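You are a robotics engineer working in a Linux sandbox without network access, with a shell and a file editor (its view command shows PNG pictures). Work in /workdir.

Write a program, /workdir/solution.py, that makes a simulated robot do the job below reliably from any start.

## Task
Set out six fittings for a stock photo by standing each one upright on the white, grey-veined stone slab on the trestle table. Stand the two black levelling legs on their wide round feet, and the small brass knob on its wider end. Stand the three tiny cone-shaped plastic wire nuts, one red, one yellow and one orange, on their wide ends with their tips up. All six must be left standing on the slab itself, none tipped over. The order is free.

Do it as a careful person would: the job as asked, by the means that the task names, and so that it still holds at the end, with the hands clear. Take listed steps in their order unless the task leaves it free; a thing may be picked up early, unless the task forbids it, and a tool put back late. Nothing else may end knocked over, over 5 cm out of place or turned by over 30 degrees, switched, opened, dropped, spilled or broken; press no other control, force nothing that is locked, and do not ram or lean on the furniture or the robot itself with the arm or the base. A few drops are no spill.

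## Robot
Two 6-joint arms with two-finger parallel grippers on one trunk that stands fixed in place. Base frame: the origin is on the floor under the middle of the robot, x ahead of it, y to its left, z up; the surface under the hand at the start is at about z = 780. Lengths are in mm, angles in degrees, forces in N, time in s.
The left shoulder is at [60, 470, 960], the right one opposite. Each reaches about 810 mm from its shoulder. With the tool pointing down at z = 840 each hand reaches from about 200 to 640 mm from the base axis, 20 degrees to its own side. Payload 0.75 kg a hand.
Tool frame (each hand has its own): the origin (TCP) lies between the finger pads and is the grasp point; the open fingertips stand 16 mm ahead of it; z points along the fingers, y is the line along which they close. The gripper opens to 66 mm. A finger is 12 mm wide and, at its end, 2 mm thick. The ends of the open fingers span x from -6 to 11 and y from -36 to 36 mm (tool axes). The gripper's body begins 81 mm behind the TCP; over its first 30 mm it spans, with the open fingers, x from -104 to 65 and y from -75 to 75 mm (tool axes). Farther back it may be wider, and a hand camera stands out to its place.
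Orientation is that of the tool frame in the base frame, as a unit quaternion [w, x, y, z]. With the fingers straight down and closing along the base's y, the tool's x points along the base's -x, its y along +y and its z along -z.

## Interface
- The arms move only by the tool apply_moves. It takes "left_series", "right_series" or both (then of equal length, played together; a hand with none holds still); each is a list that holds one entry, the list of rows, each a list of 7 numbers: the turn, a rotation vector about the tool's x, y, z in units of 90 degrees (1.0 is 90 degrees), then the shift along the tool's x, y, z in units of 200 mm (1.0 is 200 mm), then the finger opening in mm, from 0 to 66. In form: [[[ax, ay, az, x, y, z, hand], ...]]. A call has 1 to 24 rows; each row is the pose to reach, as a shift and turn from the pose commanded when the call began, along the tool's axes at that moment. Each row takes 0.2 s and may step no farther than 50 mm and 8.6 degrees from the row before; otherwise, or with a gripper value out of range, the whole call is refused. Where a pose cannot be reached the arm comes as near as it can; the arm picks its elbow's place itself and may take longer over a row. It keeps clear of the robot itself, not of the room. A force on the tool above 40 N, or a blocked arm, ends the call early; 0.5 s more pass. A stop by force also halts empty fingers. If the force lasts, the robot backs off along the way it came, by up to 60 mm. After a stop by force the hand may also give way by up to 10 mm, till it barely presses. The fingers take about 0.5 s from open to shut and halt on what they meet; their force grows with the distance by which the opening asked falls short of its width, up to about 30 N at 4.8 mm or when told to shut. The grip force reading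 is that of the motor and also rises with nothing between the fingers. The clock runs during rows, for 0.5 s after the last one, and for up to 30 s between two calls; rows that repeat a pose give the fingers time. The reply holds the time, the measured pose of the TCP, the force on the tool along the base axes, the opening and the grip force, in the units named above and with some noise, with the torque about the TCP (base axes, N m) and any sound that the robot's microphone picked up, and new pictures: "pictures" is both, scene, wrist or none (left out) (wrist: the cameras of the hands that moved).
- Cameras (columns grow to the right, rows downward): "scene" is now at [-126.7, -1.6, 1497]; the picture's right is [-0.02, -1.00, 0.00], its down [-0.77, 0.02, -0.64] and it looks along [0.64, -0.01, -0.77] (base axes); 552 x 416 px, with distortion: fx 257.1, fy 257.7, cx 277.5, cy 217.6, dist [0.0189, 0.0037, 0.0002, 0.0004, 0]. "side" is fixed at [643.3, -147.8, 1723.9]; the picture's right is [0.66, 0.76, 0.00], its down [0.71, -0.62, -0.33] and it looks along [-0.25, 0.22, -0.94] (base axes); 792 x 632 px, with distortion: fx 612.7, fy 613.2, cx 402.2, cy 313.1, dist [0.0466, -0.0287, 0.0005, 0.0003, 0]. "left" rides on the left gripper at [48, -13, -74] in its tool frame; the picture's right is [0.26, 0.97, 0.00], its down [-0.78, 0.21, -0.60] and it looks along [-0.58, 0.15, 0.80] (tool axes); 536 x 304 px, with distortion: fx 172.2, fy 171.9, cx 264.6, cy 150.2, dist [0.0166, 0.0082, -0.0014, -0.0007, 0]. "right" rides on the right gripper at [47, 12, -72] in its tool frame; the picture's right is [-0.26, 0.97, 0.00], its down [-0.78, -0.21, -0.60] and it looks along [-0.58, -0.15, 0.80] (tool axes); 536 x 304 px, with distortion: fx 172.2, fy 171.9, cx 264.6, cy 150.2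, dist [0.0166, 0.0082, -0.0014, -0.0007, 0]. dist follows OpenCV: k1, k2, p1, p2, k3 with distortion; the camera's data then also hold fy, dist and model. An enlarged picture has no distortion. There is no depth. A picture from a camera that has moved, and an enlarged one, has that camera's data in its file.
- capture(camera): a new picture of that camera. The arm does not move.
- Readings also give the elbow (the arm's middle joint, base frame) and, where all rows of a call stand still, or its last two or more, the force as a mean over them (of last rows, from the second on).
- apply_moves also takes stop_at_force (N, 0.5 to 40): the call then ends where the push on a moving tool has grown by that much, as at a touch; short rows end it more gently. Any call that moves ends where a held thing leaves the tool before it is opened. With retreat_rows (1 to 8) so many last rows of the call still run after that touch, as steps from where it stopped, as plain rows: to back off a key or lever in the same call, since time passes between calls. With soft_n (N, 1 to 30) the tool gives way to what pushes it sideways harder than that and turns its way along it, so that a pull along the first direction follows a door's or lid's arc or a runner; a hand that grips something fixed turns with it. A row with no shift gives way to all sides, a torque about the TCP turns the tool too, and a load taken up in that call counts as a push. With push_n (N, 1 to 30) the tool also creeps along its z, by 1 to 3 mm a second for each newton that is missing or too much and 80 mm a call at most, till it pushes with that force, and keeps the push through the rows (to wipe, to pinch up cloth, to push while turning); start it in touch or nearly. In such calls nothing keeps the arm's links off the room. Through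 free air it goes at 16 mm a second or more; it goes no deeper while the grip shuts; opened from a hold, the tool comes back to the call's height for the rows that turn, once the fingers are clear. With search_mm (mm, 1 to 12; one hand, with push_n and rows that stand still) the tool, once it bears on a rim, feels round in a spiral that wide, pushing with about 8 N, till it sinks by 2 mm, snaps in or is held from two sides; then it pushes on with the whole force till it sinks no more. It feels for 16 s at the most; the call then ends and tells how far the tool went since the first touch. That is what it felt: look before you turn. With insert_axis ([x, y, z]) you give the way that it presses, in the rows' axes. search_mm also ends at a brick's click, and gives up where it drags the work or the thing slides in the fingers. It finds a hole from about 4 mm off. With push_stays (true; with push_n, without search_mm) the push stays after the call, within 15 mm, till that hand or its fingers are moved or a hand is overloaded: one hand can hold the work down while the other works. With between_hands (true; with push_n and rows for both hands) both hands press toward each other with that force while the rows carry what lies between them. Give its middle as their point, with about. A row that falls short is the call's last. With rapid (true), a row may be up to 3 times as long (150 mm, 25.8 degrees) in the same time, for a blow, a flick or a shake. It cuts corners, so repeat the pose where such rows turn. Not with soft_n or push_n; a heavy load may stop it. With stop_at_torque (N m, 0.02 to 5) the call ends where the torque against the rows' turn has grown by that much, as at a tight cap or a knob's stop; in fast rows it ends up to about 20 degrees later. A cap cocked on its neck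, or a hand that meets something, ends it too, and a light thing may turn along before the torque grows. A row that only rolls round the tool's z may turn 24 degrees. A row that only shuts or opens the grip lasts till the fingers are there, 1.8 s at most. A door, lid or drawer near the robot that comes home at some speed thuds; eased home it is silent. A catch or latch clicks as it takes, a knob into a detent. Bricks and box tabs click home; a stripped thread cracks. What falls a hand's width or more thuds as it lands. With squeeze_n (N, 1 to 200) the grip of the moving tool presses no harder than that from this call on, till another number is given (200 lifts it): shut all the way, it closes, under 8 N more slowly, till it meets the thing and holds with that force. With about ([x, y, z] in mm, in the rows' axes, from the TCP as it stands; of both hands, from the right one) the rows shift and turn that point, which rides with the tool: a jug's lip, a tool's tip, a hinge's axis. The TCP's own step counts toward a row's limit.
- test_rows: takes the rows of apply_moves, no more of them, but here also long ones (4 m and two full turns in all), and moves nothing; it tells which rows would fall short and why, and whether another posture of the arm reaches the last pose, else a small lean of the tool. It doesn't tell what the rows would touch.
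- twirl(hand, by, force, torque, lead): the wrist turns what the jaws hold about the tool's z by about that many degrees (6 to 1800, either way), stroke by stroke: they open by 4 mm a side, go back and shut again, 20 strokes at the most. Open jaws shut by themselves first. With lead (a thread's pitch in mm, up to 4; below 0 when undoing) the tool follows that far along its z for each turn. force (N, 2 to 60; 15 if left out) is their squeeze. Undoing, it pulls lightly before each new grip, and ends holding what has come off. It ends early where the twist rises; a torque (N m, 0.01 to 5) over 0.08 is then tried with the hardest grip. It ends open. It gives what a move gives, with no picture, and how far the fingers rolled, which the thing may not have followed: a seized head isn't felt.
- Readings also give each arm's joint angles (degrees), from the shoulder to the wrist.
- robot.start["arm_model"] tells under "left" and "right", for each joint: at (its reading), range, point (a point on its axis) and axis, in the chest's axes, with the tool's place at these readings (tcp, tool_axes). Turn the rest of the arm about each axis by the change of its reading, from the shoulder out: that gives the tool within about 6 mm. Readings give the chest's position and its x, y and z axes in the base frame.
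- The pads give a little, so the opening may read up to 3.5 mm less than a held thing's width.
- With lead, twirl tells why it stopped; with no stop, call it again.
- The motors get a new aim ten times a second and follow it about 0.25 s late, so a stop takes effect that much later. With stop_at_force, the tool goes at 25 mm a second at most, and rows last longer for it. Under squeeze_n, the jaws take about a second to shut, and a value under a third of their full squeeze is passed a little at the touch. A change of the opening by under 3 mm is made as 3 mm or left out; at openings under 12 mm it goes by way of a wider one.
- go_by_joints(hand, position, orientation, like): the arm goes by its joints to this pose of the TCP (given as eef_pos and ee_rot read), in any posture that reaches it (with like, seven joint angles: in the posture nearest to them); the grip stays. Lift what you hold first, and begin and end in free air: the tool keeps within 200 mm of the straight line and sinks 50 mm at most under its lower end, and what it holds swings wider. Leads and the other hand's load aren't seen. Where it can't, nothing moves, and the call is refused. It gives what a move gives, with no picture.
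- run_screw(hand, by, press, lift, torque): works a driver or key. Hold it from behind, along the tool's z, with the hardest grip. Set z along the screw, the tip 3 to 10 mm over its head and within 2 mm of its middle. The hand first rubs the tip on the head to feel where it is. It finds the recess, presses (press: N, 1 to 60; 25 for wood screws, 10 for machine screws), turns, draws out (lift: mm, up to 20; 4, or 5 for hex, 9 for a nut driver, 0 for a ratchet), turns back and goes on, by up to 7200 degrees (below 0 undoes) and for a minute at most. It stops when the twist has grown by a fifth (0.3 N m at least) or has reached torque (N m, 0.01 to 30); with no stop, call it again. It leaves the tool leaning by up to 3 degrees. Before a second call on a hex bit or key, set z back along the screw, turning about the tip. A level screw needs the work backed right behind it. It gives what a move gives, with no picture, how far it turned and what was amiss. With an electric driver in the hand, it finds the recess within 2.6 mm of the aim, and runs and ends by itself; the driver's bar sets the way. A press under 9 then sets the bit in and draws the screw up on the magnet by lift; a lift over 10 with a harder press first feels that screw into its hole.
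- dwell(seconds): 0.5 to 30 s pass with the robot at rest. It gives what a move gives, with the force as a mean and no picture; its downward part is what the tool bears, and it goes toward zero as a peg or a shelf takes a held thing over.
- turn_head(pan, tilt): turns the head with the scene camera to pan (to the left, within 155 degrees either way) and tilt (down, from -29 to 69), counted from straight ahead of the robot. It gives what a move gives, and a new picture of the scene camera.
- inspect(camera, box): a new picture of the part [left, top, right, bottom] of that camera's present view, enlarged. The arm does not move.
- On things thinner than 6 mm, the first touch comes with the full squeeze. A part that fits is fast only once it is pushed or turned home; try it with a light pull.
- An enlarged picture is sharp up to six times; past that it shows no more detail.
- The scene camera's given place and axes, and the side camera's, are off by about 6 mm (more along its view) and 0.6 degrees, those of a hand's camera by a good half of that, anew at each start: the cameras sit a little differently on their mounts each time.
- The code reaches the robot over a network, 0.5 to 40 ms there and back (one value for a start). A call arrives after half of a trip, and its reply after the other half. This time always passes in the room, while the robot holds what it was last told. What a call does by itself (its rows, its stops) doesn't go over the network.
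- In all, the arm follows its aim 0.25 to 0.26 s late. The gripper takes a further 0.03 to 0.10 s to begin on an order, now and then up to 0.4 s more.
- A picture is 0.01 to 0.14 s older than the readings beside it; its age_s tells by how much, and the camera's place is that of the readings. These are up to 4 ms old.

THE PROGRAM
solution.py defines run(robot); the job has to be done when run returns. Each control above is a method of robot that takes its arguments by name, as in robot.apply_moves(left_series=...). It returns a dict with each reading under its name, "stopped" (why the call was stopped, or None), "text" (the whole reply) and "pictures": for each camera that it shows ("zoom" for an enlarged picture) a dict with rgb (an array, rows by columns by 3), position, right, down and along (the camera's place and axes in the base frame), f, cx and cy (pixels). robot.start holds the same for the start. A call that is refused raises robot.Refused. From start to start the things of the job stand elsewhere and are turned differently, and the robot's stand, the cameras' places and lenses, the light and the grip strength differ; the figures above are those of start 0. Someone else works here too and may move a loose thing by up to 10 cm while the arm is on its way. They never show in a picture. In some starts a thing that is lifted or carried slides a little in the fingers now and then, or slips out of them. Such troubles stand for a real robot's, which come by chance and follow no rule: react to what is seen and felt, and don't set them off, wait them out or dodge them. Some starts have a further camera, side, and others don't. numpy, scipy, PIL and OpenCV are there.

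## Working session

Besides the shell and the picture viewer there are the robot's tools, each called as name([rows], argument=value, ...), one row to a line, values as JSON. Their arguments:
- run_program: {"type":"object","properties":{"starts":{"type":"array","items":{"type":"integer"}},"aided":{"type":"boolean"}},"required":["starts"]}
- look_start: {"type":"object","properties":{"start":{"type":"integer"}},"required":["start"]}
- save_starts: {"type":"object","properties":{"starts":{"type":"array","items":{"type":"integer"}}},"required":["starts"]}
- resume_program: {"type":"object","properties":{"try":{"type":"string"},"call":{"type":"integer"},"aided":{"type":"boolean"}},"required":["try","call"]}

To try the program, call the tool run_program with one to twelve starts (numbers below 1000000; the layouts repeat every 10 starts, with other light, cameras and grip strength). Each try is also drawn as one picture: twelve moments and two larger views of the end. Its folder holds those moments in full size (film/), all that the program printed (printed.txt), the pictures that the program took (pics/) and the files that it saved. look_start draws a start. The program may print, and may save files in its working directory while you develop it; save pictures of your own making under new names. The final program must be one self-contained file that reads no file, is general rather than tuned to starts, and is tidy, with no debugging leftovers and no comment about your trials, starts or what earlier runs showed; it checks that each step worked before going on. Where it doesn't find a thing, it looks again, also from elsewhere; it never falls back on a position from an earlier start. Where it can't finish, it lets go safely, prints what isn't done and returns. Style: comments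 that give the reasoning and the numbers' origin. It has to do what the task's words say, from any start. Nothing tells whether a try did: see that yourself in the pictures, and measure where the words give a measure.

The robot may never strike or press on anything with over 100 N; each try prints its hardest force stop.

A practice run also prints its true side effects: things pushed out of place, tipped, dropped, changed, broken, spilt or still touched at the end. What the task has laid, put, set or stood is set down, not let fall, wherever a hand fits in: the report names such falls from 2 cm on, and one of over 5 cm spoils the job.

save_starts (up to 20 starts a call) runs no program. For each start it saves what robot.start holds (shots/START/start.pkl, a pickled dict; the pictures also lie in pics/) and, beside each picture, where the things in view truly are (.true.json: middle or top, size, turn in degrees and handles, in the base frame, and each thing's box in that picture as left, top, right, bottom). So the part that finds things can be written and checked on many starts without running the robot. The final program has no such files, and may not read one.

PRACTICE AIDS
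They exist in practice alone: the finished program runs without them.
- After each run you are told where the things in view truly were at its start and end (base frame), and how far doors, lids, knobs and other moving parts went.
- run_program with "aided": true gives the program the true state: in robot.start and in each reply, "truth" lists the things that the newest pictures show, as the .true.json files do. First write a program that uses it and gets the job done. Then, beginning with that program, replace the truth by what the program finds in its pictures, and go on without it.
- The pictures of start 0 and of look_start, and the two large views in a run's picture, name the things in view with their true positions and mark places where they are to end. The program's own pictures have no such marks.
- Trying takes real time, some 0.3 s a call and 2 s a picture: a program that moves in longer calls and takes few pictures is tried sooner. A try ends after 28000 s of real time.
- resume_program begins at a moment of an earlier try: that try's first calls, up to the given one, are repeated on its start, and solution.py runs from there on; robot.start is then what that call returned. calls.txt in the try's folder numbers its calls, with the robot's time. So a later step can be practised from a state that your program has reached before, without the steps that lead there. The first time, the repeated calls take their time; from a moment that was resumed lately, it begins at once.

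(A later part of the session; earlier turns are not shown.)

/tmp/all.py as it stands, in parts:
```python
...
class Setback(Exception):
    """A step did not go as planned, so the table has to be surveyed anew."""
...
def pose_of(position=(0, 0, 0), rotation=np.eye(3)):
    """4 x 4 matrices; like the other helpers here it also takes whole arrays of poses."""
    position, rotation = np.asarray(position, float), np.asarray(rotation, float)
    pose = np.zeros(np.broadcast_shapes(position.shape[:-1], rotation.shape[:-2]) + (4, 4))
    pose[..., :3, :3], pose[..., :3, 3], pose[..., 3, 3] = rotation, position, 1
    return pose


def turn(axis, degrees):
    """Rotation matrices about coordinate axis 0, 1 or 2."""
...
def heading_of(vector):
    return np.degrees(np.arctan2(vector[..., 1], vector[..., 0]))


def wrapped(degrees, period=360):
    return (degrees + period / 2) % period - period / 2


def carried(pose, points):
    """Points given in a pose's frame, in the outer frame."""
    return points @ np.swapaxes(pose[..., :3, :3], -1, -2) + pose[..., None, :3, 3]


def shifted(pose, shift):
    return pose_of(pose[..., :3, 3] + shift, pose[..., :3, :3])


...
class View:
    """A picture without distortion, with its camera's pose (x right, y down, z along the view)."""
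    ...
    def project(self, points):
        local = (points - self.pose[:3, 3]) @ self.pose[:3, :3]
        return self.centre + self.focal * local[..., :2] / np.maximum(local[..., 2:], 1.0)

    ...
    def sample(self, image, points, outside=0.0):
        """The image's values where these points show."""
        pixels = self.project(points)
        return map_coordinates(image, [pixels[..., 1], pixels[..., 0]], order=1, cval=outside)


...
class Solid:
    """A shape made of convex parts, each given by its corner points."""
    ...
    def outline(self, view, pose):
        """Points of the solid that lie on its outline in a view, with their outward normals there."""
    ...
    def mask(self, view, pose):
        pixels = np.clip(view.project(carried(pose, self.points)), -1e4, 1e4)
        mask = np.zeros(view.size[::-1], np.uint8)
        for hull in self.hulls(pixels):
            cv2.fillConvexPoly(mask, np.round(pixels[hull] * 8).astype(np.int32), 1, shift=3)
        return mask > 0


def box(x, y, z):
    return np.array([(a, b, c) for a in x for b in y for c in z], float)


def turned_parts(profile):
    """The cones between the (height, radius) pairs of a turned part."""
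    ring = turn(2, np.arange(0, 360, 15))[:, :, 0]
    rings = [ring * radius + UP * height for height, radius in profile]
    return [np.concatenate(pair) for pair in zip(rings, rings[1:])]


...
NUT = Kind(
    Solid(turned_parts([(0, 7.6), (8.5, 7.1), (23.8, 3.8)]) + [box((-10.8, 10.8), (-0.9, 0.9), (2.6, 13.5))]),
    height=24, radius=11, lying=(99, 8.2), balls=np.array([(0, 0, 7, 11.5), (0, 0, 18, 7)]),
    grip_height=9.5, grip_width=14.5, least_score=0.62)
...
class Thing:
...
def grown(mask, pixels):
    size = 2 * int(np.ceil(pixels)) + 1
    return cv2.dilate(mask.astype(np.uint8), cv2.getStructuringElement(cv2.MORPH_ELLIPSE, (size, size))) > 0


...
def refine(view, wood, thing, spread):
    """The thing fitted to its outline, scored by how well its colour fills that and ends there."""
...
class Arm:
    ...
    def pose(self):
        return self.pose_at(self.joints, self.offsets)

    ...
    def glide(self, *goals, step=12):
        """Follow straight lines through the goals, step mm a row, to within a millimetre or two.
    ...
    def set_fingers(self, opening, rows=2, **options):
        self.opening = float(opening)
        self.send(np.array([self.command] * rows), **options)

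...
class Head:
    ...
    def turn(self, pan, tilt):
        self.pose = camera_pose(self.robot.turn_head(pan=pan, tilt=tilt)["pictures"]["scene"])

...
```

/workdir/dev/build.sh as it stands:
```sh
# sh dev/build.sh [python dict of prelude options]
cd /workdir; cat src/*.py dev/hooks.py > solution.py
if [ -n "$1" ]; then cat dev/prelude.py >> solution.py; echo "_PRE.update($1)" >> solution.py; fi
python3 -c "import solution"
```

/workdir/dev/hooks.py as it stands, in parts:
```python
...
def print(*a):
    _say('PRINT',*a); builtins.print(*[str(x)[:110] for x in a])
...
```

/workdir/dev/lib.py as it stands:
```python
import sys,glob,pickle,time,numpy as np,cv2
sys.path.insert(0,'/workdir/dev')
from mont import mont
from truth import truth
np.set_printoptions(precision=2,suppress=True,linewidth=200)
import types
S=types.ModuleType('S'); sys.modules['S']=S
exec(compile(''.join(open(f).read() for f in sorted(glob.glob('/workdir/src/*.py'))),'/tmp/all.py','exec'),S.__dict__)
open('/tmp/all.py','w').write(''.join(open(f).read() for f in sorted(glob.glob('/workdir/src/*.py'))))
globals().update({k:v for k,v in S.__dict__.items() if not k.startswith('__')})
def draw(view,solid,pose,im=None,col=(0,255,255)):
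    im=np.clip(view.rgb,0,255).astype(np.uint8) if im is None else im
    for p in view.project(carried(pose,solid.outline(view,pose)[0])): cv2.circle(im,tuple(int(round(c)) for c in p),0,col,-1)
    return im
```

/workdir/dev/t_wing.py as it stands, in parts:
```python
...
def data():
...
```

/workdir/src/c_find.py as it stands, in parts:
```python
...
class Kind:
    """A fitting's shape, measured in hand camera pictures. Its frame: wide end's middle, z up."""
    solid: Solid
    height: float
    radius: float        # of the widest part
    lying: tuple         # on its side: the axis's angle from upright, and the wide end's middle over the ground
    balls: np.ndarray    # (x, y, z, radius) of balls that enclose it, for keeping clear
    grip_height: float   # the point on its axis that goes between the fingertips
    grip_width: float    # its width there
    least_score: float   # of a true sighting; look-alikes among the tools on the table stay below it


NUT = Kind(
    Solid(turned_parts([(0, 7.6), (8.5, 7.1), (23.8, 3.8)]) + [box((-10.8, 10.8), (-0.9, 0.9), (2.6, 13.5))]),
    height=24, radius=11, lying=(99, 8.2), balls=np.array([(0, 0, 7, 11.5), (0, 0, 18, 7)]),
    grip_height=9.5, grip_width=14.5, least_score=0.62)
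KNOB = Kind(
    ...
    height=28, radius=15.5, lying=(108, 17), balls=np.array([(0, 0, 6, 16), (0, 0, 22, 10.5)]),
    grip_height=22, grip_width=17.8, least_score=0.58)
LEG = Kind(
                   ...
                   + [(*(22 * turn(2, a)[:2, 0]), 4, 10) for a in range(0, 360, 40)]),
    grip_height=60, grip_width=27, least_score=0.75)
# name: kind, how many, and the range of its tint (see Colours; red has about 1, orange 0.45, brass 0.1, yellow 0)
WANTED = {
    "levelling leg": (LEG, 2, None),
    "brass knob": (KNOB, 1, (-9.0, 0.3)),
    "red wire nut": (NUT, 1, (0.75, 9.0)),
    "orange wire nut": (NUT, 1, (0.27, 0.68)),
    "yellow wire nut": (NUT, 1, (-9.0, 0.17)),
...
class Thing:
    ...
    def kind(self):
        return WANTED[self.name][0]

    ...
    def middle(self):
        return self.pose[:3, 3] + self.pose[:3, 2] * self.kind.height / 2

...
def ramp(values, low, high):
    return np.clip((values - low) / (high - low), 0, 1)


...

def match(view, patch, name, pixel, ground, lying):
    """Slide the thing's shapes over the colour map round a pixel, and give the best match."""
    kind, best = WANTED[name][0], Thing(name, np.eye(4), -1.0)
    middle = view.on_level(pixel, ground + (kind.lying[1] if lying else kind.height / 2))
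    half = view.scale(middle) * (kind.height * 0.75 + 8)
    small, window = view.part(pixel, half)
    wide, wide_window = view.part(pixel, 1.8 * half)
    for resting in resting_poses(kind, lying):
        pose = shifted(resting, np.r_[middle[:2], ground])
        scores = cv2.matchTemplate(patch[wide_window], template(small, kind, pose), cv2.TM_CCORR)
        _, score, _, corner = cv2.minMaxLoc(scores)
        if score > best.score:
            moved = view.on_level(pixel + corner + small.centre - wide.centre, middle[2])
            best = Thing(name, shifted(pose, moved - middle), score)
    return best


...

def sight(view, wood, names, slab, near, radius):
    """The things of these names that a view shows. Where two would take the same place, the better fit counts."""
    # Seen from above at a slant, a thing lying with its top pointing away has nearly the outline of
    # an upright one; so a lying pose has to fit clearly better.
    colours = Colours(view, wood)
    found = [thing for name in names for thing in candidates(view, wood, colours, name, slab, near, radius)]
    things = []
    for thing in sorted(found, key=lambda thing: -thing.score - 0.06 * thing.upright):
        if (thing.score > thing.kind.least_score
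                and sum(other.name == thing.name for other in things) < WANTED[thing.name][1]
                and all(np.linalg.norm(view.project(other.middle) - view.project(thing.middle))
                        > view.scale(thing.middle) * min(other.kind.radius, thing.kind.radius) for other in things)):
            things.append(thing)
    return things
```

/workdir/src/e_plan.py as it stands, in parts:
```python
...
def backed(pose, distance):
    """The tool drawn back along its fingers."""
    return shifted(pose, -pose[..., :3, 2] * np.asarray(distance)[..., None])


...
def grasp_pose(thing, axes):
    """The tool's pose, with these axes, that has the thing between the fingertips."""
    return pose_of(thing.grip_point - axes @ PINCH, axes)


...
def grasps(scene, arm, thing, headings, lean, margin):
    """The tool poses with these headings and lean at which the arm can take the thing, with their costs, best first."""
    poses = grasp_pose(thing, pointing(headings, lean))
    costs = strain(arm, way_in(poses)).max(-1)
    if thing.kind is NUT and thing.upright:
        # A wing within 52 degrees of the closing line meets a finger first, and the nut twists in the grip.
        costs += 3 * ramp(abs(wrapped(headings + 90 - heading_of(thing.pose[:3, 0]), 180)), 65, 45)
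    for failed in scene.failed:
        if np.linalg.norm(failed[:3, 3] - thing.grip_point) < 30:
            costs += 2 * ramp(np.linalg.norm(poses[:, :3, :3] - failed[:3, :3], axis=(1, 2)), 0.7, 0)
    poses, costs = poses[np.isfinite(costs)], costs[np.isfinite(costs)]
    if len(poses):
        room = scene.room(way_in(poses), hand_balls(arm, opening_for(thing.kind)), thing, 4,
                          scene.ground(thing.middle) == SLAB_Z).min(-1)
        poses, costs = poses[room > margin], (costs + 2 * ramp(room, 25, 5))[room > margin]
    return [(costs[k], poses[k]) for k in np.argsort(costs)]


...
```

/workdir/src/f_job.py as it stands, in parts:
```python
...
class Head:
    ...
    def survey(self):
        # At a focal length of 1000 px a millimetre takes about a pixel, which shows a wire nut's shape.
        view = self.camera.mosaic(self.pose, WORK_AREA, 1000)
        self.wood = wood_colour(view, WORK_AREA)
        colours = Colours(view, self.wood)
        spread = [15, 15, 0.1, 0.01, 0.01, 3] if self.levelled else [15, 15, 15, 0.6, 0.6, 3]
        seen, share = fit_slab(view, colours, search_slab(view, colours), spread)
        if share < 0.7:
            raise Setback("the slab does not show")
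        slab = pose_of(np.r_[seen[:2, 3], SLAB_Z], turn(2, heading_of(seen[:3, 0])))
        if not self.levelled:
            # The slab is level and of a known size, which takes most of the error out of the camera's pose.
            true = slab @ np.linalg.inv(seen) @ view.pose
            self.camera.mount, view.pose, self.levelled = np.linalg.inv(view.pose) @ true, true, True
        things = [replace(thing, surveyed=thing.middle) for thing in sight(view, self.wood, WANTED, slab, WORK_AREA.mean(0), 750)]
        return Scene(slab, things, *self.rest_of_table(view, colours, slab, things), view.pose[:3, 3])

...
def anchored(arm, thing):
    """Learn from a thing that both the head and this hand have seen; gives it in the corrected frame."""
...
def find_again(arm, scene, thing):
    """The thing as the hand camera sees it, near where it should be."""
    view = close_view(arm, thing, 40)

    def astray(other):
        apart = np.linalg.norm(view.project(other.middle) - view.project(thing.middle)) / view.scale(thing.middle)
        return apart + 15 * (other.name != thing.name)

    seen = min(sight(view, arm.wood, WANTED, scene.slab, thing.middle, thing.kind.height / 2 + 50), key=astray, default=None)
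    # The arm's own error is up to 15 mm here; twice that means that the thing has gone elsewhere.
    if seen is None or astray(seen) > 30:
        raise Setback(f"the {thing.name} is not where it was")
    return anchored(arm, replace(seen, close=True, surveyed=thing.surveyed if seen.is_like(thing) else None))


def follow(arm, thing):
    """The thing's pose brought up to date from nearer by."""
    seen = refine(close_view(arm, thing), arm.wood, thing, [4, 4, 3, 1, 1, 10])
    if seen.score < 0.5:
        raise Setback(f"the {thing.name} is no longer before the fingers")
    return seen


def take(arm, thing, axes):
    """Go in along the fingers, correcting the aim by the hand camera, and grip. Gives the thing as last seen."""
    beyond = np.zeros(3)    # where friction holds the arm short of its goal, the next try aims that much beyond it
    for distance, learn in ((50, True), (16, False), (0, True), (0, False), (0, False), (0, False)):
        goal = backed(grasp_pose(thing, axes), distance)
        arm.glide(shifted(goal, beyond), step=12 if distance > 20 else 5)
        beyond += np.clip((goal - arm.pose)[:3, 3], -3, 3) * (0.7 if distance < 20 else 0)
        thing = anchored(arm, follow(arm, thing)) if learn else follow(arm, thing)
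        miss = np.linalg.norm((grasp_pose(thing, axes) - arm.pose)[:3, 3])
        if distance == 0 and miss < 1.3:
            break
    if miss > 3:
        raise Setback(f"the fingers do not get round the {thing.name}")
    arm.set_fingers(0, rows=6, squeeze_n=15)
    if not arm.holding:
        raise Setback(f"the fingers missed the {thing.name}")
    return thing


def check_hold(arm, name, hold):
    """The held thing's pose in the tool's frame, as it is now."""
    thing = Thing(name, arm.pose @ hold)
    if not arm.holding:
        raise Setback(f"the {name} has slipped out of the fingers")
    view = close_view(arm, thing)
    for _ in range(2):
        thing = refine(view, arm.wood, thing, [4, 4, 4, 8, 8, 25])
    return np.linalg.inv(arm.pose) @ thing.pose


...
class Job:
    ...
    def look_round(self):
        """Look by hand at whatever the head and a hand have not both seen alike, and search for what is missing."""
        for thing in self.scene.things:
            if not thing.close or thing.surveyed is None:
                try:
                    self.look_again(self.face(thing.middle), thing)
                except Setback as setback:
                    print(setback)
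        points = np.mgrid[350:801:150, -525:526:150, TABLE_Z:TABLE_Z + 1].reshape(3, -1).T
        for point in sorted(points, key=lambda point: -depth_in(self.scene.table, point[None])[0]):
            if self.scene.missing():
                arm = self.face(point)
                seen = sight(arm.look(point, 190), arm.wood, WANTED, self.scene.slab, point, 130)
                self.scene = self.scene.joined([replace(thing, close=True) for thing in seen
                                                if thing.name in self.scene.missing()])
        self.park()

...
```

View /tmp/m.png

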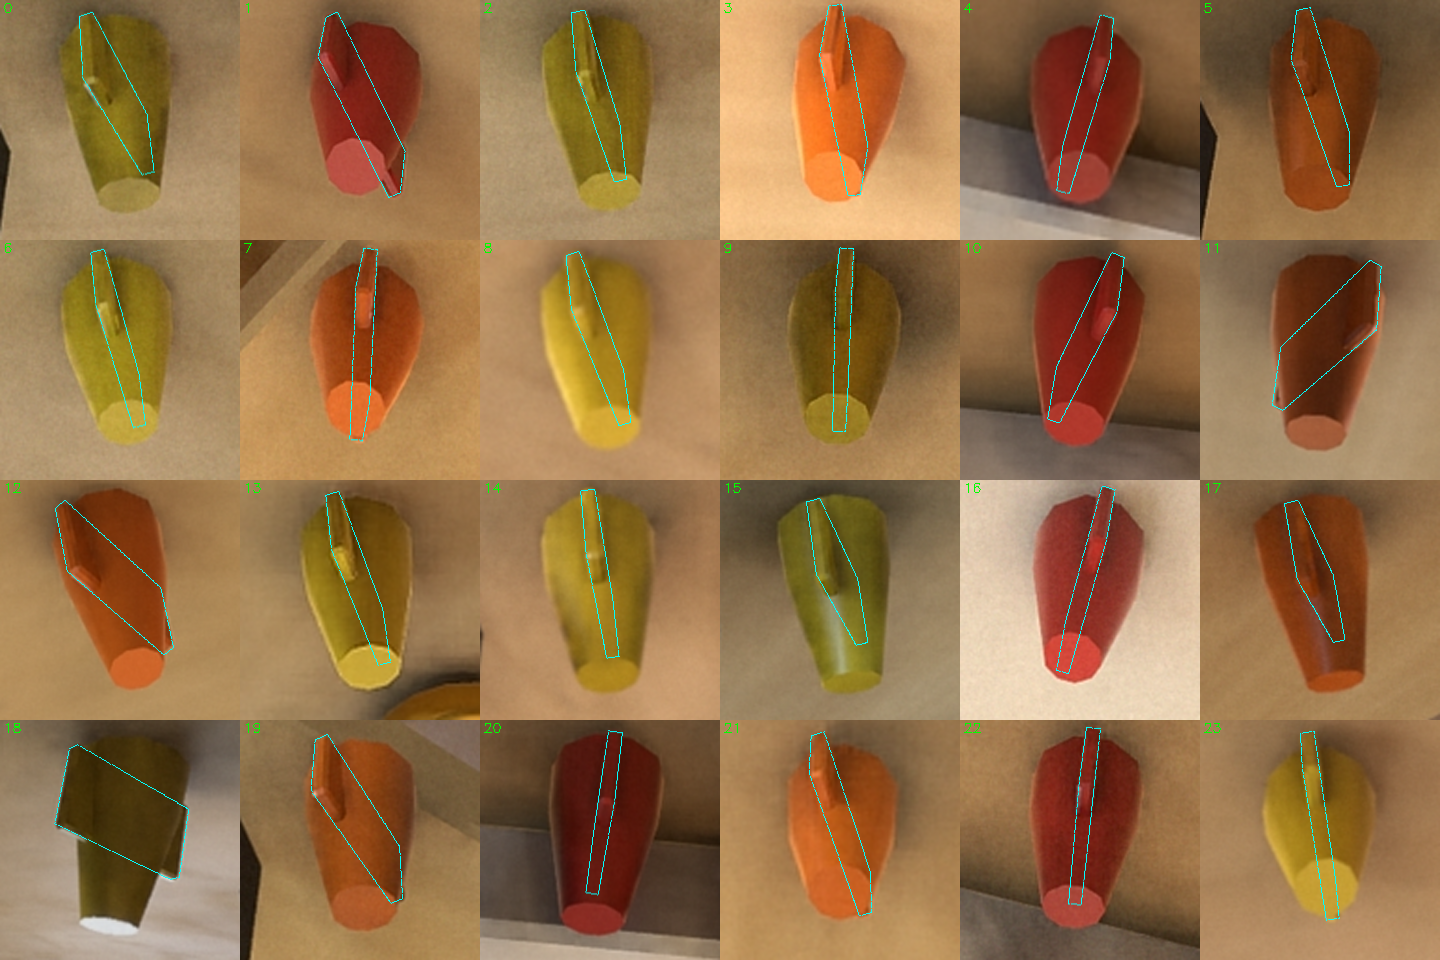

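```bash
cd /workdir/dev && cat > t_wing2.py <<'E'
from t_wing import *
D=data()
def est(view,pose,sig=0.25,cap=80,band=0.6,R=10.6,top=13.5,mode=0):
    scale=view.scale(pose[:3,3]); body=Solid([NUT.solid.points[p] for p in NUT.solid.parts[:-1]]).mask(view,pose)
    img=np.log(cv2.GaussianBlur(view.rgb,(0,0),max(0.8,sig*scale))+12)
    gx,gy=(cv2.Sobel(img,cv2.CV_32F,*d) for d in((1,0),(0,1)))
    rim=grown(body,band*scale)&grown(~body,band*scale)
    ok=(~rim&~view.hidden).astype(np.float32)
    angles=np.arange(-90,90,3)+heading_of(view.pose[:3,3]-pose[:3,3])-heading_of(pose[:3,0]); P=pose@pose_of(rotation=turn(2,angles))
    # edges of the near wing: outer edge, top edge
    t=np.linspace(0,1,10)[:,None]; segs=[]
    for y in(-0.9,0.9):
        segs+=[((R,y,3.5),(R,y,top-0.5)),((6.5,y,top),(R-0.3,y,top))]
    tot=np.zeros(len(angles)); W=np.zeros(len(angles))
    for far in (1,-1):
      for k,(a,b) in enumerate(segs):
        a,b=np.array(a)*[far,1,1],np.array(b)*[far,1,1]; pts=carried(P,a+(b-a)*t); px=view.project(pts); d=px[:,-1]-px[:,0]; L=np.linalg.norm(d,axis=1); d/=L[:,None]+1e-9
        g=np.sqrt(sum((view.sample(gx[...,c],pts)*d[:,1:]-view.sample(gy[...,c],pts)*d[:,:1])**2 for c in range(3)))
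        w=view.sample(ok if far==1 else ok*~body,pts)*(L/scale)[:,None]
        if k==0 and far==1:
            G=np.sqrt((gx**2+gy**2).sum(-1)); base=np.median(G[(ok>0)&body])
        tot+=(w*(np.minimum(g/base,cap)-mode)).sum(1)
    return angles[np.argmax(tot)]+heading_of(pose[:3,0]),tot
def ev(**k):
    err=np.array([abs(wrapped(est(View(*x['view']),x['pose'],**k)[0]-x['yaw'],180)) for x in D]); print(k,np.percentile(err,[50,90,99]).round(1),(err>10).sum(),(err>20).sum()); return err
if __name__=='__main__':
    e0=np.array([abs(wrapped(heading_of(x['pose'][:3,0])-x['yaw'],180)) for x in D]); print((e0>10).sum(),(e0>20).sum())
    for k in (dict(cap=4,mode=1),dict(cap=6,mode=1),dict(cap=6,mode=1,sig=0.15),dict(cap=10,mode=1,sig=0.15),dict(cap=6,mode=1,sig=0.15,band=1),dict(cap=6,mode=0,sig=0.15)): ev(**k)
E
time python3 t_wing2.py
```

```text
49 27
{'cap': 4, 'mode': 1} [ 1.7  6.6 13.7] 39 3
{'cap': 6, 'mode': 1} [ 1.7  6.5 14.1] 42 3
{'cap': 6, 'mode': 1, 'sig': 0.15} [ 1.6  6.5 14.2] 42 3
{'cap': 10, 'mode': 1, 'sig': 0.15} [ 1.6  7.2 14.3] 44 3
{'cap': 6, 'mode': 1, 'sig': 0.15, 'band': 1} [ 1.7  8.4 14.3] 52 3
{'cap': 6, 'mode': 0, 'sig': 0.15} [ 1.7  7.1 15. ] 47 5
real	0m29.906s
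user	0m24.963s
sys	0m5.138s
```

```bash
cd /workdir/dev && cat > t_wing3.py <<'E'
from t_wing import *
D=data()
BODY=Solid(turned_parts([(0, 7.6), (8.5, 7.1), (23.8, 3.8)]))
def winged(view,pose,sig=0.2,cap=4,band=0.6,far=False,zlo=3.5):
    scale=view.scale(pose[:3,3]); body=BODY.mask(view,pose)
    image=np.log(cv2.GaussianBlur(view.rgb,(0,0),max(0.8,sig*scale))+12)
    steep=np.linalg.norm(np.gradient(image,axis=(0,1)),axis=(0,3))
    steep=(np.minimum(steep/np.median(steep[body]),cap)-1)*~(grown(body,band*scale)&grown(~body,band*scale)|view.hidden)
    edges=np.r_[box((10.6,),(-.9,.9),np.arange(zlo,13.5)),box(np.arange(6.5,10.6),(-.9,.9),(13.5,))]
    toward=heading_of((view.pose[:3,3]-pose[:3,3])@pose[:3,:3])
    poses=pose@pose_of(rotation=turn(2,toward+np.arange(-90,90,3)))
    s=view.sample(steep,carried(poses,edges)).sum(1)
    if far: s+=view.sample(steep*~body,carried(poses,edges*[-1,1,1])).sum(1)
    return poses[s.argmax()]
def ev(**k):
    E=[]
    for x in D:
        v=View(*x['view']); p=winged(v,x['pose'],**k); t=refine(v,x['wood'],Thing(x['name'],p),[4,4,3,1,1,10]); t0=refine(v,x['wood'],Thing(x['name'],x['pose']),[4,4,3,1,1,10])
        E.append([abs(wrapped(heading_of(q[:3,0])-x['yaw'],180)) for q in (p,t.pose,t0.pose,max(t,t0,key=lambda t:t.score).pose)])
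    E=np.array(E); print(k,np.percentile(E,90,axis=0).round(1),(E>10).sum(0),(E>20).sum(0)); return E
if __name__=='__main__':
    from multiprocessing import Pool
    def f(k): return ev(**k)
    with Pool(2) as P: R=P.map(f,[dict(),dict(far=True),dict(far=True,cap=3),dict(far=True,band=0.4)])
    for x,e in zip(D,R[1]):
        if e[1]>14: print(x['run'],x['n'],x['tag'],x['name'],round(x['score'],2),e.round(),round(float(wrapped(x['yaw']-heading_of(x['view'][1][:3,3]-x['pose'][:3,3]),180))))
E
time OMP_NUM_THREADS=1 python3 t_wing3.py
```

```text
{} [5.5 2.7 6.2 3.1] [36  9 49 21] [ 6  5 28 12]
{'far': True, 'cap': 3} [5.3 2.5 6.2 3.2] [26  5 49 20] [ 3  2 28 12]
{'far': True} [5.4 2.6 6.2 3.1] [28  7 49 21] [ 3  3 28 12]
{'far': True, 'band': 0.4} [4.1 2.5 6.2 3.2] [19  7 49 21] [ 3  3 28 12]
011_start1 216 again orange wire nut 0.99 [51. 43.  1.  1.] 6
011_start3 170 again yellow wire nut 0.93 [83. 86. 33. 86.] 34
011_start6 168 again orange wire nut 0.99 [17. 17.  0.  0.] -11
011_start9 139 again yellow wire nut 0.98 [32. 25.  2.  2.] 32
real	0m51.200s
user	1m36.165s
sys	0m3.047s
```

```bash
cd /workdir && python3 - <<'E'
def sub(p,old,new,n=1):
    s=open(p).read(); assert s.count(old)>=1,(p,old); open(p,'w').write(s.replace(old,new))
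def block(p,a,b,new):
    s=open(p).read(); i=s.index(a); j=s.index(b,i); open(p,'w').write(s[:i]+new+s[j:])
c='src/c_find.py'; f='src/f_job.py'; e='src/e_plan.py'
sub(c,'''    grip_width: float    # its width there
''','''    grip_width: float    # its width there
    squeeze: float
''')
sub(c,'''NUT = Kind(
    Solid(turned_parts([(0, 7.6), (8.5, 7.1), (23.8, 3.8)]) + [box((-10.8, 10.8), (-0.9, 0.9), (2.6, 13.5))]),''',
'''# A cone pops out of a hard grip or one high on its taper, so a nut is held lightly and as low as the fingers fit.
NUT_BODY = turned_parts([(0, 7.6), (8.5, 7.1), (23.8, 3.8)])
NUT = Kind(
    Solid(NUT_BODY + [box((-10.8, 10.8), (-0.9, 0.9), (2.6, 13.5))]),''')
sub(c,'grip_height=9.5, grip_width=14.5, least','grip_height=7.3, grip_width=14.5, squeeze=9, least')
sub(c,'grip_width=17.8, least','grip_width=17.8, squeeze=15, least')
sub(c,'grip_width=27, least','grip_width=27, squeeze=15, least')
sub(c,'''def match(view''','''def with_wings(view, wood, thing):
    """An upright nut turned to where its wings' edges show; wings that point at the camera leave no mark on the outline."""
    if thing.kind is not NUT or not thing.upright:
        return thing
    scale, body = view.scale(thing.middle), Solid(NUT_BODY).mask(view, thing.pose)
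    image = np.log(cv2.GaussianBlur(view.rgb, (0, 0), max(0.8, 0.2 * scale)) + 12)
    steepness = np.linalg.norm(np.gradient(image, axis=(0, 1)), axis=(0, 3))
    # Edges count by how they stand out from the body's grain, and the body's own outline does not count.
    edges = np.minimum(steepness / (np.median(steepness[body]) + 1e-6), 3) - 1
    edges[view.hidden | grown(body, 0.5 * scale) & grown(~body, 0.5 * scale)] = 0
    near = np.r_[box((10.6,), (-0.9, 0.9), np.arange(3.5, 13.5)), box(np.arange(6.5, 10.6), (-0.9, 0.9), (13.5,))]
    toward = heading_of((view.pose - thing.pose)[:3, 3] @ thing.pose[:3, :3])
    poses = thing.pose @ pose_of(rotation=turn(2, toward + np.arange(-90, 90, 3)))
    scores = view.sample(edges, carried(poses, near)) + view.sample(edges * ~body, carried(poses, near * [-1, 1, 1]))
    return refine(view, wood, replace(thing, pose=poses[scores.sum(1).argmax()]), [4, 4, 3, 1, 1, 10])


def match(view''')
sub(c,'def sight(view, wood, names, slab, near, radius):','def sight(view, wood, slab, near, radius, lenience=0.0):')
sub(c,'"""The things of these names that a view shows.','"""The things that a view shows.')
sub(c,'for name in names for thing in candidates','for name in WANTED for thing in candidates')
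sub(c,'thing.score > thing.kind.least_score\n','thing.score > thing.kind.least_score - lenience\n')
sub(f,'sight(view, self.wood, WANTED, slab,','sight(view, self.wood, slab,')
sub(f,'arm.wood, WANTED, self.scene.slab, point, 130)','arm.wood, self.scene.slab, point, 130)')
sub(f,'''    seen = min(sight(view, arm.wood, WANTED, scene.slab, thing.middle, thing.kind.height / 2 + 50), key=astray, default=None)
''','''    # Something of a like colour right behind it lowers its score, and here it is expected anyway.
    seen = min(sight(view, arm.wood, scene.slab, thing.middle, thing.kind.height / 2 + 50, 0.2), key=astray, default=None)
''')
sub(f,'''    return anchored(arm, replace(seen, close=True''','''    seen = with_wings(view, arm.wood, seen)
    return anchored(arm, replace(seen, close=True''')
sub(f,'if seen.score < 0.5:','if seen.score < 0.3:')
block(f,'def take(','def check_hold','''def take(arm, thing, axes):
    """Go in along the fingers, correcting the aim by the hand camera, and grip. Gives the thing as last seen."""
    arm.glide(backed(grasp_pose(thing, axes), 50))
    thing, beyond = anchored(arm, follow(arm, thing)), np.zeros(3)
    # Friction makes tiny corrections overshoot, but a whole approach ends alike each time. So one that
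    # misses is made again, aimed that much beyond the goal.
    for attempt in range(4):
        arm.glide(shifted(backed(grasp_pose(thing, axes), 16), beyond), step=5)
        thing = follow(arm, thing)
        goal = grasp_pose(thing, axes)
        arm.glide(shifted(goal, beyond), step=5)
        beyond += 0.8 * np.clip((goal - arm.pose)[:3, 3], -3, 3)
        thing = follow(arm, thing) if attempt else anchored(arm, follow(arm, thing))
        # Along the jaws a miss matters least: they push the thing to their middle.
        miss = np.linalg.norm((grasp_pose(thing, axes) - arm.pose)[:3, 3] @ axes * [1, 0.7, 1])
        if miss < 1.5 + 0.5 * attempt:
            break
    else:
        raise Setback(f"the fingers do not get round the {thing.name}")
    arm.set_fingers(0, rows=6, squeeze_n=thing.kind.squeeze)
    if not arm.holding:
        raise Setback(f"the fingers missed the {thing.name}")
    return thing


''')
sub(e,'''        # A wing within 52 degrees of the closing line meets a finger first, and the nut twists in the grip.
        costs += 3 * ramp(abs(wrapped(headings + 90 - heading_of(thing.pose[:3, 0]), 180)), 65, 45)
''','''        # The wings had best lie square to the closing line: taken at a slant, a nut twists and may jump out.
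        slant = abs(wrapped(headings - heading_of(thing.pose[:3, 0]), 180))
        costs += np.interp(slant, [8, 22, 35, 72, 85], [0, 1.5, 6, 6, 3]) * (1 if thing.close else 0.3)
''')
E
sh dev/build.sh; cat > dev/brief.sh <<'E'
# sh dev/brief.sh RUN : one line per run with its setbacks
for d in runs/$1*; do echo "== ${d#runs/} $(tail -1 $d/log.txt | cut -c1-120)"; grep -E "PRINT|SOUND|LOOKED" $d/log.txt | head -n -1 | cut -c1-140 | head -${2:-8}; done
E
```

```text
(no output)
```

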